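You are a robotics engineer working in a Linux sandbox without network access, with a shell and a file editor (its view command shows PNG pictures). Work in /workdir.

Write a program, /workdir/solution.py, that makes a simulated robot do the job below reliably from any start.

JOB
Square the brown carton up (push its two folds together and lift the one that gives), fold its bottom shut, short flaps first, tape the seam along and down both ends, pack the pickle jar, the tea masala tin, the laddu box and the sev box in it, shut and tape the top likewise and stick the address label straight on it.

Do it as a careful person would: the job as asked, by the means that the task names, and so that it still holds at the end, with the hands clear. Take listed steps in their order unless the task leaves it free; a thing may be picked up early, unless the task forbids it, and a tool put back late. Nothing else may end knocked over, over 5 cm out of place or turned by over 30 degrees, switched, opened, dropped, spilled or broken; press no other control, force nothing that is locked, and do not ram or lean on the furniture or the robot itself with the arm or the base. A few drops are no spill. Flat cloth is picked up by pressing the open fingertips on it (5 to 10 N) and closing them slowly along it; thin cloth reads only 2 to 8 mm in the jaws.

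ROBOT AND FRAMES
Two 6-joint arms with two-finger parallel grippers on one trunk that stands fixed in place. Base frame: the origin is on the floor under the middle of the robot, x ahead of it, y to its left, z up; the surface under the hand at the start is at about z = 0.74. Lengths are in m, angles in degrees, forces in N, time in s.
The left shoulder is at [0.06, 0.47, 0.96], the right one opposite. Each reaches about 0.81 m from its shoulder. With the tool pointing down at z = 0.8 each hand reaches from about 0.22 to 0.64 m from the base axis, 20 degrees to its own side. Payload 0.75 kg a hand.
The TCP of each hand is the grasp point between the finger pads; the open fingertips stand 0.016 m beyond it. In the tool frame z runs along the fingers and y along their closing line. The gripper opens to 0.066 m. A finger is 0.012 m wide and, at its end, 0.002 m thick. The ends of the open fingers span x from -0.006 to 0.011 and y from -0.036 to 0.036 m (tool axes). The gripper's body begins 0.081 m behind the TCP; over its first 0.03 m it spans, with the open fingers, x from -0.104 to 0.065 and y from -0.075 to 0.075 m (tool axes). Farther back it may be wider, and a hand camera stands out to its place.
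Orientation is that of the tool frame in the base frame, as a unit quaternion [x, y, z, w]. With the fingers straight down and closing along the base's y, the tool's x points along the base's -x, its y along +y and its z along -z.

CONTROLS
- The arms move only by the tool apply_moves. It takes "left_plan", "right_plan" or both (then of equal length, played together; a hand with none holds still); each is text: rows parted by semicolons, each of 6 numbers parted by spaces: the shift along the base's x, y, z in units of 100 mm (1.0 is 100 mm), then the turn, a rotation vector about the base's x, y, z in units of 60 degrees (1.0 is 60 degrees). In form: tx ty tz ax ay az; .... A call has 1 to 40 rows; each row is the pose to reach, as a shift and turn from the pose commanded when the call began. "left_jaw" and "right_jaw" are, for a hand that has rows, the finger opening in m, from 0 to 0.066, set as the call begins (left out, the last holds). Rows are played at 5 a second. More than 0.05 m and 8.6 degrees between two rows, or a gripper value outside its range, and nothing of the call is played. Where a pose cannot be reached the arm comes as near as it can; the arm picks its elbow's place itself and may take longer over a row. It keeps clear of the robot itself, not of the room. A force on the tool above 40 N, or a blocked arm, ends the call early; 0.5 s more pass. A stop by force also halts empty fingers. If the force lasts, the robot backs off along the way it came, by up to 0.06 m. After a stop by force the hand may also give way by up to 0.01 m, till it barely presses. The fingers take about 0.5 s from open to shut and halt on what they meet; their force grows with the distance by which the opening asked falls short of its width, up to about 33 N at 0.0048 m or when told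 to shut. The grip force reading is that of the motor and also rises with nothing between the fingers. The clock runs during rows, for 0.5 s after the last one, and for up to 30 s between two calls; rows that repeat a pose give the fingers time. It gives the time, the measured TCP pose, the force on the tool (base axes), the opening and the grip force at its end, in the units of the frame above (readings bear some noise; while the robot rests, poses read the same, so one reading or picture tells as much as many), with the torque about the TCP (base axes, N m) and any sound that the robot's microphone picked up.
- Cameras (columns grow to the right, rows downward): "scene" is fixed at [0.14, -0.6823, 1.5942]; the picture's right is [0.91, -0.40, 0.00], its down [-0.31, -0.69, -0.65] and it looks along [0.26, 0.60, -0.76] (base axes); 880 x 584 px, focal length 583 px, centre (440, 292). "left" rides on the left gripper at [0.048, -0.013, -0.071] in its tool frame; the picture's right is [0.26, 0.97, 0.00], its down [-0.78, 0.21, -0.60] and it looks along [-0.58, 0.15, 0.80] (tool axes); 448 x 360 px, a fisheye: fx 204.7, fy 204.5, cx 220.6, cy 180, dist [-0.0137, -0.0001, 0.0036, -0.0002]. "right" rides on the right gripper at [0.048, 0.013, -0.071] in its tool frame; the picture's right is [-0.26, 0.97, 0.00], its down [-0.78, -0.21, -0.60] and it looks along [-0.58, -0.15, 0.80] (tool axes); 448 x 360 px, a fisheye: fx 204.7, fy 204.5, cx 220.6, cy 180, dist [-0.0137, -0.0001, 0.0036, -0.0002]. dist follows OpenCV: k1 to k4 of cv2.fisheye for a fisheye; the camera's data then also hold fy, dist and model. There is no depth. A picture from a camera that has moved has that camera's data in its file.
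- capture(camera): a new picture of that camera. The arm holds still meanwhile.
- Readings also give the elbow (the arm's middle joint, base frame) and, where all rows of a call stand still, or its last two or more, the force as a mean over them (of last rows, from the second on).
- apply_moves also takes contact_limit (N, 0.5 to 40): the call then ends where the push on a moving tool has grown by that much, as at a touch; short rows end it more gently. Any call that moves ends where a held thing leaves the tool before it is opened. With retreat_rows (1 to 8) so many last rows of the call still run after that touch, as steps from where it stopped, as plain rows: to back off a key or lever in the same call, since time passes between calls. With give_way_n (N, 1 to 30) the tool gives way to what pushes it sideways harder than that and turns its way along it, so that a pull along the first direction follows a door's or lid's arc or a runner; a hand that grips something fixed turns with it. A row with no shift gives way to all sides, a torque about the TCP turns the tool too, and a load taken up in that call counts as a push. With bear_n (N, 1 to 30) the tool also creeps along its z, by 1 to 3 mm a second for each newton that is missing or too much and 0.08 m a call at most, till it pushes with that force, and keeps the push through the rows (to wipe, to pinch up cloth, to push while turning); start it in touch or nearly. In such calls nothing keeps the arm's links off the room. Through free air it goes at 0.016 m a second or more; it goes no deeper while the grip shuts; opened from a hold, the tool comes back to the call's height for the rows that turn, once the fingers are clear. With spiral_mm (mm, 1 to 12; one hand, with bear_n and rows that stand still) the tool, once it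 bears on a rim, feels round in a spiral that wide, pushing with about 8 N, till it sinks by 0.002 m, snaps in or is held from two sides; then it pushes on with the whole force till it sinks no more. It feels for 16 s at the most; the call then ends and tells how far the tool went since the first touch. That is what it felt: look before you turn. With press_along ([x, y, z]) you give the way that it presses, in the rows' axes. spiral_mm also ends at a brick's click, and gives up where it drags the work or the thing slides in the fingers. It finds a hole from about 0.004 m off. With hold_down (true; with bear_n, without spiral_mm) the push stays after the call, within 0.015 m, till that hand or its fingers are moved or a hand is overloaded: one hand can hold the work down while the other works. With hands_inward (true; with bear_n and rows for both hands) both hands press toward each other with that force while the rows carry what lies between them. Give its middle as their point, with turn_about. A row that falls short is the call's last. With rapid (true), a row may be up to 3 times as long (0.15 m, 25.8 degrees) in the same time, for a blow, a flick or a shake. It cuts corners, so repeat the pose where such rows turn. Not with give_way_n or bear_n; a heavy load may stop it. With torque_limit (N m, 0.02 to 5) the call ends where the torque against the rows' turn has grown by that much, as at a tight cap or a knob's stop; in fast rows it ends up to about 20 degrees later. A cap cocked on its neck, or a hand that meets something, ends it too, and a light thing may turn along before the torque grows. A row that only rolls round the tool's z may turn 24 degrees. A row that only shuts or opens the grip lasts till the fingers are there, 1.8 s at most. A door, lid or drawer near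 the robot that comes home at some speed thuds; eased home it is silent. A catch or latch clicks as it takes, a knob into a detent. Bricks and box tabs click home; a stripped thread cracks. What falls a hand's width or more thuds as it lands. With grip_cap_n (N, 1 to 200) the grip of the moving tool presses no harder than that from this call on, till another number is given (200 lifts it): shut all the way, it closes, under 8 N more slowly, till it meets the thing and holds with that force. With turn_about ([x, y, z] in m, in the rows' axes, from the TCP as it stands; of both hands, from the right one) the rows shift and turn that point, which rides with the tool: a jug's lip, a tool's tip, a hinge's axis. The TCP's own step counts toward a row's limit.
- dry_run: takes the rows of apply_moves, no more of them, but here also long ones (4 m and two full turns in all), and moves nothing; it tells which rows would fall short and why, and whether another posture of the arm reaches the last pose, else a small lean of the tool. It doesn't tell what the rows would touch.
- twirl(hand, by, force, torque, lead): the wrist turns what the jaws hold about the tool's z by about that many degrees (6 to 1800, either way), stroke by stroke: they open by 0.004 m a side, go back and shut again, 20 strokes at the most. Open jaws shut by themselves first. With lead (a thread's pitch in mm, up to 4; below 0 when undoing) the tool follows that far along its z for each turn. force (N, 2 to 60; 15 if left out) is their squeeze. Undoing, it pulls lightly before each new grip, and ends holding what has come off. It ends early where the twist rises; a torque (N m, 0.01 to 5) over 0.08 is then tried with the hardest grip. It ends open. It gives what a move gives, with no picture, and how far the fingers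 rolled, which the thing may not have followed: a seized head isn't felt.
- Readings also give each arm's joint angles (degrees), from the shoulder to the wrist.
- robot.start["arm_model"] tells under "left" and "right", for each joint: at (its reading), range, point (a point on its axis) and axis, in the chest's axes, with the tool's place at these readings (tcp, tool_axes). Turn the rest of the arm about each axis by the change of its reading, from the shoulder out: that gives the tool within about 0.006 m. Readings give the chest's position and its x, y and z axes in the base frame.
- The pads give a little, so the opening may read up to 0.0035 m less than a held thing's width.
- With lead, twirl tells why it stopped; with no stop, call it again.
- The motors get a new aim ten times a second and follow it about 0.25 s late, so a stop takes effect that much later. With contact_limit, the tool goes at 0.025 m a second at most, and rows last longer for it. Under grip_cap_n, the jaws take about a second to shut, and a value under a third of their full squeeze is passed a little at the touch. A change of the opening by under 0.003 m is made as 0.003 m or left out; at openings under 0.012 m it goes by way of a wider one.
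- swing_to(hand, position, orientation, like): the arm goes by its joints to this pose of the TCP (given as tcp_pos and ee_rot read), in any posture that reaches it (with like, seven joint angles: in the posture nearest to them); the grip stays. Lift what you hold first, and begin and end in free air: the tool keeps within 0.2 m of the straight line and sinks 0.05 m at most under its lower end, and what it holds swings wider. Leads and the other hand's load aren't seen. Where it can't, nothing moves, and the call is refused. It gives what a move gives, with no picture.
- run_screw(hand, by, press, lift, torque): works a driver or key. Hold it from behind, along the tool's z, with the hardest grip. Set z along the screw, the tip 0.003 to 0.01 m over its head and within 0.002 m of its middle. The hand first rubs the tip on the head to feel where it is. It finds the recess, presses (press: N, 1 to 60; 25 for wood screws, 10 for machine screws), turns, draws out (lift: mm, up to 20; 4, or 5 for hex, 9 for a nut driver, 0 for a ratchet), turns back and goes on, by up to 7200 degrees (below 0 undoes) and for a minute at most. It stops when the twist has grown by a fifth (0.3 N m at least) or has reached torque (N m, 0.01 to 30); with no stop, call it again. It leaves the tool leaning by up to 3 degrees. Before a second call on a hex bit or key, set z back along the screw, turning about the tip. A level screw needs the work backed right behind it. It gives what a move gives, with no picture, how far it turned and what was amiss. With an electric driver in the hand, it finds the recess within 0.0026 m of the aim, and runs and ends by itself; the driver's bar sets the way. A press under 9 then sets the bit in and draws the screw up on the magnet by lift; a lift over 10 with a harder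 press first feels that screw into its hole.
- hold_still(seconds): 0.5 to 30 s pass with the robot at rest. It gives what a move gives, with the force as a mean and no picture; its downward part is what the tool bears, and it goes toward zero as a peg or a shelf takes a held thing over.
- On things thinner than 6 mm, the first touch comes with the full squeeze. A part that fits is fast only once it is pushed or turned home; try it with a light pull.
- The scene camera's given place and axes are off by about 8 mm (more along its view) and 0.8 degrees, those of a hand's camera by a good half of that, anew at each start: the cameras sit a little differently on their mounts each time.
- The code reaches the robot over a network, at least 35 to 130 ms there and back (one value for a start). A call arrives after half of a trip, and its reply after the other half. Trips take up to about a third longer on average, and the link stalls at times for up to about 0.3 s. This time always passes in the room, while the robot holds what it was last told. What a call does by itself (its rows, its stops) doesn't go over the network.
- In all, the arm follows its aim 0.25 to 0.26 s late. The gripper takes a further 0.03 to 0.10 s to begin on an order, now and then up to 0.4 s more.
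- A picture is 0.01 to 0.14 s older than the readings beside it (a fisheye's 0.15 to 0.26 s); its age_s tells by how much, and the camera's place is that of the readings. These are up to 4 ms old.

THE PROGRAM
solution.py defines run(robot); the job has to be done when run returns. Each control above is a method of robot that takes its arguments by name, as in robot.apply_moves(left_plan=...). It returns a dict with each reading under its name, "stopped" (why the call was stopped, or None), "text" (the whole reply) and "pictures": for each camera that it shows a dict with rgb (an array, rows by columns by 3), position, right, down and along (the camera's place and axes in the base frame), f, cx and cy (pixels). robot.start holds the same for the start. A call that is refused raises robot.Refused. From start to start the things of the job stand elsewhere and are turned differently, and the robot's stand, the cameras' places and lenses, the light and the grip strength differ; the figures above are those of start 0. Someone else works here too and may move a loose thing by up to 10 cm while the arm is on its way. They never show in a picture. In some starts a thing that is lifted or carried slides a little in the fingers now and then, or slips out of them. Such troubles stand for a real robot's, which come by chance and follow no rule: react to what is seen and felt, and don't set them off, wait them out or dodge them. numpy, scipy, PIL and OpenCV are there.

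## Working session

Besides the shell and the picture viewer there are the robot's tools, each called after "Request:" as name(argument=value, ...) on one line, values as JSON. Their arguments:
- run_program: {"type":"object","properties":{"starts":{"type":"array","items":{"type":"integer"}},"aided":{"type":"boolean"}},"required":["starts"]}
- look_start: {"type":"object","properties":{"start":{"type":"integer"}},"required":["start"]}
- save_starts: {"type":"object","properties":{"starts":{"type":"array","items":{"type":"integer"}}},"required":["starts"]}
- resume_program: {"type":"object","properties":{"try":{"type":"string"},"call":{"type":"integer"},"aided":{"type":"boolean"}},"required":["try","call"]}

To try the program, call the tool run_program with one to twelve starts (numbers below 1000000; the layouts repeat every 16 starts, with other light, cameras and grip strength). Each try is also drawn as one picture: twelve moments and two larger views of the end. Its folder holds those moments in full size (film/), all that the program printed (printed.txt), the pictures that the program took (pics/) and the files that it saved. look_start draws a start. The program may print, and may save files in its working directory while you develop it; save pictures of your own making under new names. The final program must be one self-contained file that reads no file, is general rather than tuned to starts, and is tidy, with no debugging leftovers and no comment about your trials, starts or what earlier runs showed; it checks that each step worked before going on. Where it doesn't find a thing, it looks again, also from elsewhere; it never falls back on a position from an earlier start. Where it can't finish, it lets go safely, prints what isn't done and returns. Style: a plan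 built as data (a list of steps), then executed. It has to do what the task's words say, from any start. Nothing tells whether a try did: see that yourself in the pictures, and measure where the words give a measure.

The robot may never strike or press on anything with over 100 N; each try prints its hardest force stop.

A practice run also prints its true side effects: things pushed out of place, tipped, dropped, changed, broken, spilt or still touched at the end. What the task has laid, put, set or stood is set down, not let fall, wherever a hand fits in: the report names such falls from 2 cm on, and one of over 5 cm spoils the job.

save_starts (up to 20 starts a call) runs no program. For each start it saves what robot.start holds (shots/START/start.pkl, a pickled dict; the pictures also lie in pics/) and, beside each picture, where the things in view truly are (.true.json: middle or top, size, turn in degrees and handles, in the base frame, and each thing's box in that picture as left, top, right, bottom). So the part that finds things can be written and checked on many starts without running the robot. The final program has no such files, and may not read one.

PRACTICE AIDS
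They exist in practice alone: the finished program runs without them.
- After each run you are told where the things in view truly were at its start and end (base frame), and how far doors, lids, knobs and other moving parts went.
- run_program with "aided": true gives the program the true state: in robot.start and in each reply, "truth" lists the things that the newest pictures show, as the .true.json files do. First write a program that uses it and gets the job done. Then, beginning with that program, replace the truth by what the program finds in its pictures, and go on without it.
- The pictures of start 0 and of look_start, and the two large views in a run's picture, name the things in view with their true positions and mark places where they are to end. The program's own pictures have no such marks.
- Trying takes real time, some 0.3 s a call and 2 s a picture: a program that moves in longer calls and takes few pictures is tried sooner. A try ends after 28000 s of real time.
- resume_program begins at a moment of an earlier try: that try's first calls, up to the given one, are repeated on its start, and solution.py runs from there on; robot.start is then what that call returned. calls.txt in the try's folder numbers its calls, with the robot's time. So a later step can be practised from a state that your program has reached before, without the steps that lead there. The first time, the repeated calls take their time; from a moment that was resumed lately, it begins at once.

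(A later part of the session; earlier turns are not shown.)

```bash
cd /workdir; cat src/i_square.py src/j_carry.py
```

```text
# ---------------------------------------------------------------- squaring up

# The corner's angle, the share of the first squeeze that is kept up there and how far the right hand leads upward.
OPENING = ((8, 1.0, 0.004), (14, 0.85, 0.003), (22, 0.65, 0.002), (30, 0.5, 0.001),
           (42, 0.3, 0.0), (55, 0.15, -0.001), (65, 0.1, -0.003), (74, 0.08, -0.006))


class Folds:
    """Poses of the hands at the two folds of the lying carton: shut fingers on the left, one pad on the right."""

    def __init__(self, carton, shift=0.0):
        self.first = carton
        self.frame = flat_pose(carton.x, carton.y, carton.yaw) @ Pose(X * (shift - self.middle(carton.corner)))

    @staticmethod
    def middle(corner):
        return (LENGTH + WIDTH * cos_sin(corner)[0]) / 2

    def carton(self, corner):
        x, y, _ = self.frame @ (X * self.middle(corner))
        return self.first.but(x=x, y=y, corner=corner)

    def hand(self, hand, option, corner, push, rise, shut=False):
        """A hand that is swayed along the fold leads with the lowest corner of its tip."""
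        across, sway, flip, lean = option
        c, s = cos_sin(corner)
        if hand == "left":
            tip, offset = vec(push, across, 0.0032), 0.002
        else:
            span = vec(LENGTH + WIDTH * c, 0, WIDTH * s)
            tip, offset = span - push * unit(span) + vec(0, across, BOARD), -0.002 if shut else 0.033
            lean += 19 * ramp(corner, 25, 90)
        R = turn(X, sway) @ turn(Y, -SIDE[hand] * lean) @ turn(Z, 12 * np.sign(sway) * SIDE[hand])
        tip = tip + rise * Z + R @ vec(-offset, 0.006 * np.sign(sway), 0)
        return self.frame @ tool(tip, R @ -Z, R @ X * flip).ahead(-0.016)


def up_the_wall(corner):
    """The push and the rise that put the left tip against the middle of the left wall."""
    c, s = cos_sin(corner)
    return 0.06 * c - BOARD / s, 0.06 * s


def plan_opening(job, carton):
    """The room that the hands have at the folds, how they are to stand there and how far to slide the open carton."""
    def worth(shift):
        folds = Folds(carton, shift)
        return min(0.03, *(job.carton_room(folds.carton(a)) for a in (74, 134))) - 0.1 * abs(folds.carton(90).y) - 0.02 * shift
    shift = max(np.linspace(0, 0.14, 15), key=worth)
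    folds, slid = Folds(carton), Folds(carton, shift)

    def legs(hand, *option):
        poses = [folds.hand(hand, option, carton.corner, -0.015, rise) for rise in (0.06, 0.001)]
        poses += [folds.hand(hand, option, corner, 0, 0) for corner in (carton.corner, 40, 74)]
        poses += [slid.hand(hand, option, corner, *(up_the_wall(corner) if hand == "left" else (0, 0)))
                  for corner in (74, 98, 130)[:2 + (hand == "right")]]
        return [Leg(poses, 0.066 * (hand == "right"), PANELS + ("table",))]

    def cost(across, sway, flip, lean):
        return 1e-4 * abs(sway) + 0.05 * abs(across) + (0.002 + 0.001 * abs(sway)) * (lean == 27)
    pairs = product(*(job.ranked(hand, list(product(np.linspace(-0.032, 0.032, 5), range(-30, 31, 15), (-1, 1), leans)), legs, cost)
                      for hand, leans in zip(HANDS, ((32, 27), [11]))))
    best = dict(zip(HANDS, max(pairs, key=lambda pair: sum(min(worth, 0.004) + 0.1 * worth for worth, _ in pair)
                               - 2 * (pair[0][1][0] - pair[1][1][0]) ** 2)))
    LOG('  open', round(shift, 3), [(round(b[0], 4), b[1], explain(job, h, legs(h, *b[1]))) for h, b in best.items()])
    return min(worth for worth, _ in best.values()), {hand: best[hand][1] for hand in HANDS}, shift


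def shove_flat(job, distance):
    """Pushes the lying carton that far along its length with shut fingers."""
    hand = "left" if distance > 0 else "right"
    start, folds = job.carton.corner, Folds(job.carton)

    def legs(hand, *option):
        places = ((-0.016, 0.06), (-0.016, 0), (abs(distance) - 0.002, 0), (abs(distance) - 0.014, 0.06))
        poses = [folds.hand(hand, option, start, push, rise - 0.003 * (hand == "right"), True) for push, rise in places]
        return [Leg(poses, 0.0, PANELS + ("table",))]
    job.park(other(hand))
    options = product(np.linspace(-0.1, 0.1, 7), (-20, 0, 20), (-1, 1), (20, 8, -4))
    option = job.choose(hand, options, legs, lambda across, sway, flip, lean: 0.1 * abs(across) + 1e-4 * (abs(sway) + 20 - lean))
    above, down, there, away = legs(hand, *option)[0].poses
    job.travel(**{hand: above}, jaws={hand: 0.0}, rest=2)
    job.confirm_carton(hand)
    job.move(**{hand: down.shifted(0.012 * Z)}, speed=0.08, rest=1)
    job.move(**{hand: [down, there]}, speed=0.04, rest=1, free=False)
    job.move(**{hand: away}, speed=0.1)
    job.look(Folds(job.carton, distance).carton(start), job.carton)


def make_room(job):
    """Shoves the lying carton till both hands have room at its folds. Returns the plan for opening it."""
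    for _ in range(3):
        plans = {}
        for distance in (0, -0.02, 0.02, -0.035, 0.035, -0.05, 0.05):
            carton = Folds(job.carton, distance).carton(job.carton.corner)
            if not distance or job.carton_room(carton) > min(0.005, job.carton_room(job.carton)):
                plans[distance] = plan_opening(job, carton)
                if plans[distance][0] > (0.005 if distance else -0.003):
                    break
        distance = max(plans, key=lambda distance: plans[distance][0] + 0.004 * (distance == 0))
        if not distance and plans[0][0] > CRAMPED:
            return plans[0][1:]
        if distance:
            shove_flat(job, distance)
    raise Failure("the hands have no room at the folds")


class Opening:
    """The two hands at the folds. seat is where their readings put the folds, lag how far their orders have to lead."""

    def __init__(self, job, options):
        self.job, self.options, self.start, self.folds = job, options, job.carton.corner, Folds(job.carton)
        self.along = self.folds.frame.R[:, 0]
        self.seat, self.lag = ({hand: np.zeros(3) for hand in HANDS} for _ in range(2))

    def at(self, hand, corner, push, rise, share=0.0):
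        return self.folds.hand(hand, self.options[hand], corner, push, rise).shifted(self.seat[hand] + share * self.lag[hand])

    def both(self, push, rise):
        return {hand: self.at(hand, self.start, push, rise, 1.0) for hand in HANDS}

    def miss(self, hand, corner, rise=0.0):
        return self.job.pose(hand).p - self.at(hand, corner, 0, rise).p

    def slack(self, corner):
        """How much nearer to each other the hands are than the folds would be at that corner."""
        return (self.miss("left", corner) - self.miss("right", corner)) @ self.along

    def feel_heights(self):
        """Touches the table beside the left fold, and the top of the right fold, which tips down on the table."""
        job, spots = self.job, {"left": (-0.016, -0.0012), "right": (0.012, -0.0005)}

        def above(height, hands=HANDS):
            return {hand: self.at(hand, self.start, spots[hand][0], spots[hand][1] + height) for hand in hands}
        job.move(**above(0.012), speed=0.08, rest=1)
        for depth in np.linspace(0.001, 0.011, 5):
            hands = [hand for hand in HANDS if job.force(hand)[2] < 8]
            if hands:
                job.move(**above(-depth, hands), speed=0.04, rest=1, free=False)
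        self.seat = {hand: self.miss(hand, self.start, spots[hand][1])[2] * Z for hand in HANDS}
        LOG('  level', [round(self.seat[h][2], 4) for h in HANDS], job.fold_offset)
        self.seat["right"] += job.fold_offset * Z
        job.move(**above(0.014), speed=0.06)

    def come_near(self):
        """Sets the tips just before the folds, on the level of their hinges."""
        for _ in range(4):
            self.job.move(**self.both(-0.016, 0.01), speed=0.06, rest=1)
            self.job.move(**self.both(-0.014, 0.001), speed=0.03, rest=1)
            self.job.move(**self.both(-0.005, 0.0), speed=0.03, rest=1, free=False)
            misses = {hand: self.miss(hand, self.start)[2] for hand in HANDS}
            LOG('  misses', np.round(list(misses.values()), 4))
            if abs(misses["right"]) < 0.0012 and misses["left"] < 0.0018 and self.job.force("left")[2] < 9:
                return
            self.lag["right"] -= 0.8 * misses["right"] * Z
            self.lag["left"] -= (0.8 * misses["left"] if self.job.force("left")[2] < 9 else -0.0015) * Z

    def squeeze(self):
        """Pushes the folds hard together; once the pad bears, it lifts a little. Returns whether it has a hold."""
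        job, rise = self.job, 0.0
        for step in range(14):
            job.move(left=self.at("left", self.start, 0, 0, 1.0), right=self.at("right", self.start, 0, rise, 1.0),
                     speed=0.04, rest=1, free=False)
            force, misses = job.force("right") @ self.along, {"left": self.miss("left", self.start),
                                                             "right": self.miss("right", self.start, rise)}
            LOG('  squeeze', round(force, 1), round(self.slack(self.start), 4), [(m @ self.folds.frame.R * 1000).round(1) for m in misses.values()])
            if self.slack(self.start) > 0.016:
                return False
            if force > 21:
                break
            if np.linalg.norm(job.force("left")) < min(force + 6, 24):
                self.lag["left"] -= 0.7 * misses["left"]
            self.lag["right"] -= 0.6 * (misses["right"] - misses["right"] @ self.along * self.along) + 0.006 * self.along
            rise += 0.002 * (force > 8)
        for hand, miss in misses.items():
            self.seat[hand] += miss @ self.along * self.along
            self.lag[hand] -= miss @ self.along * self.along
        return True

    def follow(self, rows, **manner):
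        self.job.move(left=[self.at("left", corner, 0, 0, share) for corner, share, _ in rows],
                      right=[self.at("right", corner, 0, rise, share) for corner, share, rise in rows],
                      speed=0.04, rest=1, free=False, **manner)

    def lift(self):
        """Takes the right fold up and round till the carton is all but square."""
        if self.start < 6:
            self.feel_heights()
        self.come_near()
        if self.start >= 6:
            self.lag = {hand: self.lag[hand] + SIDE[hand] * 0.016 * self.along for hand in HANDS}
        elif not self.squeeze():
            self.job.fold_offset -= 0.0025
            raise Failure("the pad went over the fold")
        rows = [row for row in OPENING if row[0] > self.start]
        first = [row for row in rows if row[0] <= 30] or rows[:1]
        self.follow(first)
        slack = self.slack(first[-1][0])
        LOG('  opened', round(slack, 4), self.miss("right", first[-1][0]).round(4))
        if not -0.0065 < slack < 0.011:
            self.job.fold_offset += 0.002 if slack < 0 else -0.0015
            if slack < 0:
                self.follow([(corner, 0.2, 0.0) for corner in np.linspace(first[-1][0], self.start + 1, 4)[1:]])
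            raise Failure("the fold did not give")
        if len(rows) > len(first):
            self.follow(rows[len(first):], contact_limit=22)


def open_flat(job):
    """Pushes the folds together and lifts the right one till the carton leans the other way."""
    options, shift = make_room(job)
    opening = Opening(job, options)
    job.travel(**opening.both(-0.015, 0.06), jaws={"left": 0.0, "right": 0.066}, rest=2)
    job.confirm_carton(*HANDS)
    opening = Opening(job, options)
    opening.lift()
    at = opening.at
    job.move(left=[at("left", 74, -0.003, 0.012), at("left", 74, *up_the_wall(74))], speed=0.05, free=False)
    opening.folds = Folds(job.carton, shift)
    corners = (74, 82, 90, 98)
    job.move(left=[at("left", corner, *up_the_wall(corner)) for corner in corners],
             right=[at("right", corner, 0.001, -0.006) for corner in corners], speed=0.05, rest=1, free=False)
    job.note_carton(opening.folds.carton(98))
    job.move(left=at("left", 98, -0.035, 0.085), speed=0.1)
    job.park("left")
    job.move(right=[at("right", corner, 0, -0.006) for corner in np.linspace(104, 128, 5)], speed=0.04, free=False)
    job.wait(6)
    job.move(right=[at("right", corner, 0, rise) for corner, rise in ((120, 0), (110, 0), (100, 0), (92, 0.003), (88, 0.04))],
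             speed=0.05, rest=1)
    job.look(opening.folds.carton(88), opening.folds.carton(25))


def set_corners(job, seconds):
    """Leans the lying carton well past square with a fingertip on top, so that it springs back to square."""
    carton, folds = job.carton, Folds(job.carton)

    def at(corner, sink, lean, sway, flip):
        tip = vec(0.175, 0, BOARD) + (WIDTH + BOARD - sink) * vec(cos_sin(corner)[0], 0, cos_sin(corner)[1])
        return folds.frame @ tool(tip, turn(X, sway) @ turn(Y, lean) @ -Z, Y * flip).ahead(-0.016)

    def legs(hand, *option):
        return [Leg([at(*place, *option) for place in ((carton.corner, -0.03), (110, -0.04), (134, 0))], 0.0, PANELS)]
    options = list(product((24, 12, 36, 0), (0, 15, 30), (1, -1)))
    choices = {hand: job.ranked(hand, options, legs, lambda lean, sway, flip: 2e-4 * (abs(lean - 24) + sway))[0] for hand in HANDS}
    LOG('  corners', choices)
    hand = "right" if choices["right"][0] > CRAMPED else "left"
    option = choices[hand][1]
    job.park(other(hand))
    job.travel(**{hand: at(carton.corner, -0.03, *option)}, jaws={hand: 0.0}, rest=1)
    job.move(**{hand: at(carton.corner, -0.008, *option)}, speed=0.05, rest=1)
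    job.move(**{hand: [at(corner, 0.004, *option) for corner in np.linspace(carton.corner, 134, 8)]}, speed=0.05, free=False)
    job.wait(seconds)
    job.move(**{hand: [at(corner, 0, *option) for corner in np.linspace(134, 115, 4)] + [at(110, -0.04, *option)]}, speed=0.06)
    job.look(folds.carton(90))


def square_up(job):
    if job.carton.corner < 65:
        open_flat(job)
    for seconds in (5, 12, 25):
        if 65 <= job.carton.corner < 87:
            set_corners(job, seconds)
    if abs(job.carton.corner - 90) > 6:
        raise Failure("the carton isn't square")


# ---------------------------------------------------------------- carrying and turning the carton

def pinch(carton, wall, slant, flip, along):
    """The tool's pose with its pads on a flap, the hand slanting along the hinge."""
    return carton.flap(wall) @ tool(vec(along, 0, FLAP - 0.016), turn(Y, slant) @ -Z, Y * flip)


def lifted(start, end, lift):
    return [start.toward(end, share).but(lift=lift * min(1, 8 * share, 8 * (1 - share))) for share in np.linspace(0, 1, 17)]


def free_spot(job, carton, xs, ys):
    """The carton at that one of the places where it has room, the first of each being the handiest."""
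    return max((carton.but(x=x, y=y) for x, y in product(xs, ys)),
               key=lambda c: min(job.carton_room(c), 0.03) - 0.2 * np.hypot(c.x - xs[0], c.y - ys[0]))


def lying_spot(job, carton):
    return free_spot(job, carton.but(yaw=-90.0), (0.43, 0.445, 0.415), (0.0, 0.02, -0.02))


def carrying(job, end):
    """The room that the hands have to carry the carton by its short flaps, their grips and the carton's way."""
    start = job.carton
    way = [start.toward(start.but(left=0.0, right=0.0), share) for share in (0, 0.33, 0.67)]
    way += lifted(start.but(left=0.0, right=0.0), end.but(left=0.0, right=0.0), 0.015)

    def legs(hand, *option):
        poses = [pinch(carton, hand, *option) for carton in way[:1] + way[3::2]]
        return [Leg([poses[0].ahead(-0.045), poses[0]], 0.04, [hand + " flap"]),
                Leg(poses, 0.0, ignore=PANELS)]
    options = product(range(-70, 71, 10), (1, -1), (-0.03, -0.015, 0, 0.015, 0.03))
    return *job.best_pair(options, legs, lambda slant, flip, along: 0.1 * abs(along)), way


def carry(job, end):
    """Takes the carton by its two short flaps and sets it down elsewhere."""
    start = job.carton
    room, grips, way = carrying(job, end)
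    if room < CRAMPED:
        raise Failure("the hands have no room to carry the carton")

    def hands(carton, back=0.0):
        return {hand: pinch(carton, hand, *grips[hand]).ahead(-back) for hand in HANDS}
    job.travel(**hands(start, 0.045), jaws=dict.fromkeys(HANDS, 0.04), rest=1)
    job.move(**hands(start, 0.02), speed=0.06)
    job.move(**hands(start), speed=0.05, rest=1)
    job.move(jaws=dict.fromkeys(HANDS, 0.0), rest=4, free=False)
    if min(map(job.width, HANDS)) < 0.0012:
        raise Failure("a short flap was missed")
    job.guesses.append(way[-1])
    job.move(**{hand: [hands(carton)[hand] for carton in way] for hand in HANDS}, speed=0.08, spin=25, rest=1, free=False)
    job.note_carton(way[-1])
    job.move(jaws=dict.fromkeys(HANDS, 0.03), rest=3)
    job.back_off(*HANDS)
    carton = job.look(way[-1], start)
    if carton.roll != end.roll or carton.pose.gap(way[-1].pose)[0] > 0.025 or abs(carton.yaw - end.yaw) > 10:
        raise Failure("the carton isn't where it was to be set")


def stand_up(job):
    """Stands the carton, working end up, clear of the goods and yet with all of it in the left arm's reach."""
    y = np.clip(min(job.places[name].p[1] for name in GOODS) - 0.225, -0.03, 0.01)
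    x = min(0.375, 0.39 + 1.7 * y)
    end = free_spot(job, job.carton.but(roll=0.0, yaw=-90.0), (x, x - 0.015, x + 0.015), (y, y - 0.02, y + 0.02))
    if job.carton.roll and carrying(job, end)[0] < 0.003:
        carry(job, lying_spot(job, job.carton))
    carry(job, end)


def hug(carton, hand, splay, slant, flip, gap):
    """The tool's pose with open jaws astride a near upright edge, the edge of one pad on the end wall."""
    near = -X * SIDE[hand]
    c, s = cos_sin(splay)
    along = -(Y * s + near * c) * cos_sin(slant)[0] - Z * cos_sin(slant)[1]
    pose = tool(near * 0.041 + Y * (BOARD / 2 + gap) + Z * 0.008, along, (near * s - Y * c) * flip)
    return carton.panel(hand) @ pose @ Pose((0.006 * np.sign(pose.R[1, 0]), 0.033 * flip, -0.016))


def hugging(job):
    """The room that the hands have to take the carton between them and lay it down, their grips and the carton's way."""
    start = job.carton
    way = lifted(start, lying_spot(job, start.but(roll=-90.0)), 0.008)

    def legs(hand, *option):
        return [Leg([hug(start, hand, *option, 0.008).ahead(-0.04), hug(start, hand, *option, 0)], 0.066, PANELS),
                Leg([hug(carton, hand, *option, -0.016) for carton in way[::2]], 0.066, ignore=PANELS)]
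    return *job.best_pair(product((45, 50, 55), range(20, 51, 5), (1, -1)), legs,
                          lambda splay, slant, flip: 1e-4 * (abs(splay - 55) + abs(slant - 35))), way


def shove(job, distance):
    """Pushes the standing carton toward its far side with the open right hand."""
    carton, wall = job.carton, job.carton.panel("near")

    def legs(hand, *form):
        way = [tips_at(wall @ vec(0, out, -0.035), attitude(*form)) for out in (0.025, 0.007 - distance)]
        return [Leg(way[:1], 0.066), Leg(way, 0.066, ignore=PANELS)]
    way = legs("right", *job.choose("right", attitudes(wall.R[:, 1], (25, 35, 45), [0], (0, 180)), legs))[1].poses
    job.travel(right=way[0], jaws={"right": 0.066}, rest=1)
    job.move(right=way[1], speed=0.05, rest=1)
    job.move(right=way[0])
    x, y, _ = carton.pose @ (distance * Y)
    job.look(carton.but(x=x, y=y))


def tip_over(job):
    """Takes the carton between both hands and lays it down, its taped end away from the robot."""
    if job.carton.roll:
        return
    room, grips, way = hugging(job)
    if room < 0.004:
        shove(job, 0.05)
        room, grips, way = hugging(job)
    if room < CRAMPED:
        raise Failure("the hands have no room to tip the carton over")
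    start, end = way[0], way[-1]
    job.guesses += [end.flipped(), end.but(roll=0.0)]

    def hands(carton, gap, back=0.0):
        return {hand: hug(carton, hand, *grips[hand], gap).ahead(-back) for hand in HANDS}
    job.travel(**hands(start, 0.008, 0.04), jaws=dict.fromkeys(HANDS, 0.066), rest=1)
    job.move(**hands(start, 0.008), speed=0.05, rest=1)
    job.move(**hands(start, -0.016), speed=0.03, rest=2, free=False)
    job.move(**{hand: [hands(carton, -0.016)[hand] for carton in way] for hand in HANDS}, speed=0.07, spin=25, rest=1, free=False)
    job.move(**hands(end, 0.008), speed=0.05)
    job.note_carton(end.flipped())
    job.back_off(*HANDS)
    if job.look(end.flipped(), start.toward(end.but(roll=0.0), 0.3)).roll == 0:
        raise Failure("the carton did not tip over")
```

```bash
cd /workdir; cat src/k_flaps.py src/l_tape.py
```

```text
# ---------------------------------------------------------------- folding the flaps

# Where a fingertip goes: the flap's angle, the distance from its hinge and the height over the middle of its board.
RAISE = ((0, 0.055, 0.006), (8, 0.055, 0.006))
FOLD_SHORT = RAISE + ((35, 0.055, 0.006), (60, 0.048, 0.006), (90, 0.035, 0.006), (110, 0.034, 0.004), (126, 0.034, 0.001))
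FOLD_OVER_GOODS = FOLD_SHORT[:5] + ((95, 0.034, 0.004), (100, 0.034, 0.001))
FOLD_LONG = RAISE + ((40, 0.055, 0.006), (65, 0.05, 0.006), (90, 0.04, 0.004), (90, 0.04, 0.001))
SPREAD = ((0, 0.052, -0.006), (-30, 0.05, -0.006), (-60, 0.048, -0.006), (-90, 0.045, -0.006))


def stroke(carton, wall, stops, along, *form):
    """A hand's way through stops, from just behind the flap as it stands."""
    angle = getattr(carton, wall)
    if stops == SPREAD:
        stops = ((max(angle, 0) + 14, 0.088, -0.006), (max(angle, 0) + 12, 0.06, -0.006)) + stops
    else:
        c, s = cos_sin(min(angle, 0))
        stops = ((0, FLAP * c + 0.02, 0.024 - FLAP * s), (0, 0.05 * c, 0.024 - FLAP * s)) + stops
    R = attitude(*form)
    return [tips_at(carton.flap(wall, angle) @ vec(along, height, radius), R).ahead(0.004) for angle, radius, height in stops]


def push_flaps(job, walls, stops, leans, seconds, back, right_jaws=0.0):
    """Both hands push opposite flaps through their stops, hold them there and go back through some of the stops.

    Open jaws keep both fingertips on their flap, so that the carton can't turn away."""
    carton = job.carton
    walls, stops, jaws = (dict(zip(HANDS, pair)) for pair in (walls, stops, (0.0, right_jaws)))

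    def legs(hand, *form):
        way = stroke(carton, walls[hand], stops[hand], 0.0, *form)
        return [Leg(way[:1], jaws[hand]), Leg(way, jaws[hand], PANELS, [wall + " flap" for wall in walls.values()])]
    forms = job.choose_pair({hand: attitudes(carton.panel(walls[hand]).R[:, 1], leans, *([0], (0, 180)) if jaws[hand] else ())
                             for hand in HANDS}, legs)
    ways = {hand: legs(hand, *forms[hand])[1].poses for hand in HANDS}
    job.travel(**{hand: ways[hand][0] for hand in HANDS}, jaws=jaws, rest=1)
    job.move(**{hand: ways[hand][1:] for hand in HANDS}, speed=0.06, free=False)
    job.wait(seconds)
    job.move(**{hand: [way[i] for i in back] + [way[back[-1]].ahead(-0.05)] for hand, way in ways.items()}, speed=0.1)
    return job.look(carton.but(**{walls[hand]: 0.58 * stops[hand][-1][0] for hand in HANDS}), carton)


def fold_short_flaps(job):
    left = FOLD_OVER_GOODS if job.carton.under else FOLD_SHORT
    carton = push_flaps(job, ("left", "right"), (left, FOLD_SHORT), (-5, 5, 15, 25), 6, (6, 5))
    if min(carton.left, carton.right) < 48:
        raise Failure("the short flaps don't stay folded")


def spread_flaps(job, *walls):
    carton = push_flaps(job, walls, (SPREAD, SPREAD), (-10, 0, 10, 20, 30), 2, (4, 3), 0.066)
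    if max(getattr(carton, wall) for wall in walls) > -30:
        raise Failure("the flaps don't stay spread")


def raise_flaps(job, *walls):
    carton = push_flaps(job, walls, (RAISE, RAISE), (-15, -5, 5, 15, 25), 2, (2,))
    if min(getattr(carton, wall) for wall in walls) < -28:
        raise Failure("the flaps don't stay up")


def wedge(carton, tilt, sway, flip, across):
    """The way of the open right hand that holds both short flaps down, one by a tip and one by a flank."""
    R = turn(X, sway) @ turn(Y, tilt)
    return [carton.top @ tool(vec(x, across, z) + R @ vec(0.034, 0, 0.016), R @ -Z, R @ X * flip)
            for x, z in ((-0.062, 0.085), (-0.062, 0.04), (-0.049, -0.007))]


def push_long_flap(job, hand, wall, alongs):
    """Pushes a long flap shut and keeps the finger on it. Returns the way back."""
    def legs(hand, *option):
        return [Leg(stroke(job.carton, wall, FOLD_LONG, *option), 0.0, PANELS, [wall + " flap"])]
    options = [(along, *form) for along in alongs for form in attitudes(job.carton.panel(wall).R[:, 1], (5, 15, 25, 35))]
    way = legs(hand, *job.choose(hand, options, legs, lambda along, *form: 0.1 * abs(along)))[0].poses
    job.travel(**{hand: way[0]}, jaws={hand: 0.0}, rest=1)
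    job.move(**{hand: way[1:]}, speed=0.06, rest=1, free=False)
    job.note_carton(job.carton.but(**{wall: 90.0}))
    return way[6:2:-1] + [way[3].ahead(-0.03)]


def fold_long_flaps(job):
    """With the short flaps held down, the far flap is brought over them; then both long flaps are creased shut."""
    if min(job.carton.left, job.carton.right) < 48:
        fold_short_flaps(job)
    carton = job.carton
    arc = [carton.toward(carton.but(far=38.0), share) for share in np.linspace(0, 1, 3)]

    def legs(hand, *option):
        if hand == "right":
            return [Leg(wedge(carton, *option), 0.066, ignore=("left flap", "right flap"))]
        grips = [pinch(step, "far", *option) for step in arc]
        return [Leg([grips[0].ahead(-0.04), grips[0]], 0.03, ignore=("far flap", "left flap", "right flap")),
                Leg(grips, 0.004, ignore=("far flap", "left flap", "right flap"))]
    job.note_carton(arc[-1])
    options = job.choose_pair({"left": product(range(-60, 61, 15), (1, -1), (-0.08, -0.06, -0.04)),
                               "right": product((24, 28), range(-30, 31, 10), (1, -1), (-0.02, -0.01, 0))}, legs)
    job.note_carton(carton)
    grips = [pinch(step, "far", *options["left"]) for step in arc]
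    holding = wedge(carton, *options["right"])
    job.travel(left=grips[0].ahead(-0.04), right=holding[0], jaws={"left": 0.03, "right": 0.066}, rest=1)
    job.move(left=grips[0], speed=0.05, rest=1)
    job.move(jaws={"left": 0.0}, rest=4, free=False)
    if job.width("left") < 0.0012:
        raise Failure("the far flap was missed")
    job.move(right=holding[1:], speed=0.06, rest=1, free=False)
    job.move(left=grips[1:], spin=20, rest=1, free=False)
    job.move(right=holding[1::-1], speed=0.08)
    job.note_carton(arc[-1].but(left=88.0, right=88.0))
    right = push_long_flap(job, "right", "near", (0.02, 0.0, -0.02, -0.04))
    job.move(left=grips[1], jaws={"left": 0.03}, rest=1)
    job.move(left=grips[1].ahead(-0.085))
    job.note_carton(job.carton.but(far=19.0))
    left = push_long_flap(job, "left", "far", (0.0, -0.02, -0.04, -0.06))
    job.wait(6)
    job.move(left=left, right=right, speed=0.08)
    carton = job.look(carton.but(near=51.0, far=51.0, left=80.0, right=80.0))
    if min(carton.near, carton.far) < 40:
        raise Failure("the long flaps don't stay folded")


# ---------------------------------------------------------------- taping

# The gun's frame lies on its roller's axis, x toward its nose. In the hand its nose sinks till its tail finds a rest.
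GUN_GRIP = tool(vec(-0.19, 0.034, -0.004), turn(Y, -48) @ -Z, -Y)
SUNK_GRIP = GUN_GRIP.turned(Y, -5).shifted(-0.003 * Z)
GUN_MIDDLE = vec(-0.14, 0.05, 0)
GUN_BALLS = np.array([(0, 0, z, 0.014) for z in (-0.014, 0.014)] + [(-0.037, 0.005, z, 0.022) for z in (-0.008, 0.008)]
                     + [(-0.11 + 0.028 * c, 0.06 + 0.028 * s, 0, 0.031) for c, s in map(cos_sin, range(0, 360, 60))]
                     + [(x, 0.005, -0.015, 0.018) for x in (-0.07, -0.1, -0.13, -0.16)]
                     + [(x, 0.034, 0, 0.017) for x in (-0.18, -0.215, -0.25, -0.284)])

# Where the roller is sent, along the seam and above the hinges, and the gun's lean. What lies inside the carton gives the push.
TO_FIRST_END = ((0.14, -0.042, -12),)
UP_FIRST_END = ((0.12, -0.042, -12), (0.078, -0.042, -12), (0.078, -0.049, -12), (0.078, 0.0, -12), (0.122, -0.008, -10))
ONTO_SEAM = ((0.125, 0.024, -3), (0.092, 0.024, 3), (0.09, -0.008, 4), (0.04, -0.008, 6))
ALONG_SEAM = ((0.0, -0.008, 8), (-0.05, -0.009, 10), (-0.1, -0.009, 12))
ROUND_LAST_EDGE = ((-0.1, 0.026, 20), (-0.12, 0.026, 45), (-0.138, 0.018, 60), (-0.135, -0.011, 65), (-0.106, -0.011, 65),
                   (-0.096, 0.005, 65), (-0.135, -0.002, 65))
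DOWN_LAST_END = ((-0.135, -0.02, 65), (-0.096, -0.02, 65), (-0.096, -0.042, 65))
CUT = ((-0.098, -0.045, 52), (-0.098, -0.048, 42), (-0.1, -0.05, 34), (-0.15, -0.05, 42))


def gun_way(carton, stops, grip):
    poses = []
    for x, z, lean in stops:
        nose = turn(Y, -lean) @ -Z
        poses.append(carton.top @ Pose((x, 0, z), np.column_stack([nose, np.cross(-Y, nose), -Y])) @ grip)
    return poses


def pressing(carton, x, y, heights, *form):
    """A hand's way down onto a point of the carton's top."""
    return [tips_at(carton.top @ vec(x, y, z), attitude(*form)) for z in heights]


def bring_to_tape(job):
    """Carries the carton to where the gun can be led over its whole seam and down both ends."""
    start = job.carton
    stops = TO_FIRST_END + ONTO_SEAM[::3] + ALONG_SEAM[2:] + ROUND_LAST_EDGE[1:3] + DOWN_LAST_END[::2] + CUT[2:]

    def worth(carton):
        room = min(job.carton_room(carton), AMPLE)
        if room > 0:
            job.note_carton(carton)
            job.note_let_go("right")
            room = min(room, job.room("right", [Leg([job.places[GUN] @ GUN_GRIP], 0.05, ignore=(GUN, "table"))]))
            job.load["right"] = np.c_[SUNK_GRIP.inv() @ GUN_BALLS[:, :3], GUN_BALLS[:, 3]]
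            room = min(room, job.room("right", [Leg(gun_way(carton, stops, SUNK_GRIP), 0.022, ignore=PANELS + (GUN,))]))
        return min(room, 0.015) - 0.05 * np.hypot(carton.x - 0.375, carton.y + 0.06)
    end = max((start.but(x=x, y=y, yaw=yaw, left=0.0, right=0.0) for x, y, yaw in product(
        np.arange(0.33, 0.43, 0.015), np.arange(-0.11, 0.04, 0.02), range(-50, -19, 6))), key=worth)
    LOG('  station', np.round(end[:3], 3), round(worth(end), 4))
    job.note_let_go("right")
    job.note_carton(start)
    carry(job, end)


def take_gun(job):
    place = job.find(GUN)
    grip = place @ GUN_GRIP
    job.travel(right=grip.shifted(0.07 * Z), jaws={"right": 0.05}, rest=2)
    place = job.confirm(GUN)
    grip = place @ GUN_GRIP
    job.move(right=grip.shifted(0.03 * Z), rest=1)
    job.move(right=grip, speed=0.05, rest=1)
    job.move(jaws={"right": 0.0}, rest=5, free=False)
    if not 0.017 < job.width("right") < 0.027:
        raise Failure("the gun's handle was missed")
    job.homes.setdefault(GUN, place)
    job.note_held("right", GUN, SUNK_GRIP, GUN_BALLS)
    job.move(right=grip.shifted(0.07 * Z), speed=0.06, rest=2)


def gun_in_hand(job):
    """The tool's pose in the frame of the gun that it holds, as its camera shows it."""
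    expected = job.pose("right") @ job.held["right"][1].inv()
    pose, quality = find_held(job.view("right"), GUN, expected, GUN_GRIP.p, vec(0.008, 0.002, 0.006, 0.02, 0.06, 0.01))
    if job.width("right") < 0.015:
        raise Failure("the gun has slipped out of the hand")
    if quality > 0.4:
        job.note_held("right", GUN, pose.inv() @ job.pose("right"), GUN_BALLS)
    LOG('  grip', (GUN_GRIP.to(job.held["right"][1]) * np.repeat([1000, 57.3], 3)).round(1), round(quality, 2), job.width("right"))
    return job.held["right"][1]


def put_gun_back(job):
    """Lays the gun where it was found, and takes it up again if it comes to lie elsewhere."""
    home = job.homes[GUN]
    for _ in range(3):
        if not job.holds(GUN):
            take_gun(job)
        job.travel(right=(home @ GUN_GRIP).shifted(0.06 * Z), speed=0.15, spin=30, rest=2)
        grip = home @ Pose((gun_in_hand(job).p[0], *GUN_GRIP.p[1:]), GUN_GRIP.R)
        job.move(right=grip.shifted(0.03 * Z), speed=0.05, rest=1)
        with suppress(Slipped):
            job.move(right=grip, speed=0.025, rest=1, free=False)
        job.move(jaws={"right": 0.055}, rest=3)
        job.note_let_go("right")
        job.move(right=grip.shifted(0.08 * Z), rest=2)
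        place, quality = find_thing([job.view("right")], GUN, home)
        job.note_thing(GUN, place if quality > 0.4 else job.find(GUN))
        place = job.places[GUN]
        if np.linalg.norm(place @ GUN_MIDDLE - home @ GUN_MIDDLE) < 0.02 and place.gap(home)[1] < 10:
            return job.homes.pop(GUN)
    raise Failure("the gun won't lie where it did")


def tape_seam(job):
    """Lays one strip up one end, along the seam and down the other end, while the left hand holds the carton."""
    carton = job.carton
    shut = carton.shut()

    def lead(stops, free=False):
        job.move(right=gun_way(carton, stops, job.held["right"][1]), speed=0.05, spin=20, rest=1, free=free)

    def sweep(stops):
        return job.sweep("right", Leg(gun_way(carton, stops, job.held["right"][1]), 0.022))
    take_gun(job)
    job.travel(right=gun_way(carton, TO_FIRST_END, gun_in_hand(job))[0], speed=0.15, spin=30, rest=2)
    gun_in_hand(job)

    def hold(hand, x, *form):
        return [Leg(pressing(carton, x, 0, (0.075, 0.03, 0.0), *form), 0.066, PANELS, FLAPS)]
    forms = attitudes(-carton.top.R[:, 0], (20, 30, 40, 50), [0], (0, 180))
    x, *form = job.choose("left", [(x, *form) for x in (-0.01, -0.03) for form in forms], hold,
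                          beside=sweep(UP_FIRST_END[-2:] + ONTO_SEAM))
    holding = pressing(carton, x, 0, (0.075, 0.03, -0.012), *form)
    job.travel(left=holding[0], jaws={"left": 0.066}, rest=1)
    job.move(left=holding[1:], speed=0.05, rest=1, free=False)
    job.note_carton(shut)
    lead(TO_FIRST_END, free=True)
    lead(UP_FIRST_END)
    lead(ONTO_SEAM)

    def anchor(hand, x, *form):
        down = pressing(carton, x, 0.052, [0.006], *form)[0]
        return [Leg([down.ahead(-0.05), down], 0.04, PANELS)]
    forms = product(carton.yaw + np.arange(60, 121, 15), (25, 35, 45, 55), [0], (0, 180))
    x, *form = job.choose("left", [(x, *form) for form in forms for x in (-0.04, 0.0, 0.04)], anchor,
                          beside=sweep(ONTO_SEAM[-1:] + ALONG_SEAM + ROUND_LAST_EDGE[1::2] + CUT[2:3]))
    anchoring = anchor("left", x, *form)[0].poses
    job.move(left=holding[1], speed=0.06)
    job.travel(left=anchoring[0], jaws={"left": 0.04}, speed=0.15)
    job.move(left=[anchoring[1].shifted(0.006 * Z), anchoring[1].shifted(-0.016 * Z)], speed=0.05, rest=1, free=False)
    for stops in (ALONG_SEAM, ROUND_LAST_EDGE, DOWN_LAST_END, CUT):
        lead(stops)
    job.move(left=anchoring[::-1], speed=0.06)
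    job.park("left")
    job.back_off("right")
    put_gun_back(job)
    job.look(shut)
    bare = bare_spots(job)
    if len(bare) > min(job.attempt, 2) or any(abs(spot) < 0.15 for spot in bare):
        job.note_carton(carton.but(x=job.carton.x, y=job.carton.y, yaw=job.carton.yaw))
        raise Failure("the tape has gaps")


def tape_contrast(view, carton, spot):
    """How clearly a picture shows tape at a distance from the seam's middle; NaN if it doesn't show the spot."""
    down = max(abs(spot) - LENGTH / 2 - BOARD, 0)
    middle = carton.top @ vec(spot - np.sign(spot) * down, 0, BOARD / 2 - down)
    along, across, up = carton.top.R.T
    along, normal = (up, np.sign(spot) * along) if down else (along, up)
    offsets = np.array([(-0.038, -0.032), (-0.016, -0.01), (0.01, 0.016), (0.032, 0.038)])
    pixels = view.project(middle + offsets[..., None, None] * across + np.outer((-0.003, 0, 0.003), along))
    if unit(view.pose.p - middle) @ normal < 0.3 or not view.shows(pixels).all():
        return np.nan
    red, _, blue = (sample(view.rgb[..., i].astype(float), pixels).mean((1, 2)) for i in range(3))
    if blue[[0, 3]].max() > 215:
        return np.nan
    changes = [min(values[1] - values[0], values[2] - values[3]) for values in (np.log(red / (blue + 1)), np.log(blue + 1))]
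    return max(changes)


def bare_spots(job):
    """The places along the seam and down the ends where pictures show card and none shows tape."""
    carton = job.carton
    views = job.views + [job.peek(hand, carton.top @ vec(end * 0.109, 0, -0.02), carton.yaw + swing, 38, 0.2)
                         for hand, end, swing in (("left", -1, -15), ("right", 1, 140))]
    half = np.r_[np.arange(0.009, 0.1, 0.018), 0.121, 0.139, 0.158]
    contrasts = {spot: np.fmax.reduce([tape_contrast(view, carton, spot) for view in views]) for spot in np.r_[-half[::-1], half]}
    LOG('  tape', np.round(list(contrasts.values()), 2))
    return [spot for spot, contrast in contrasts.items() if contrast < 0.06]
```

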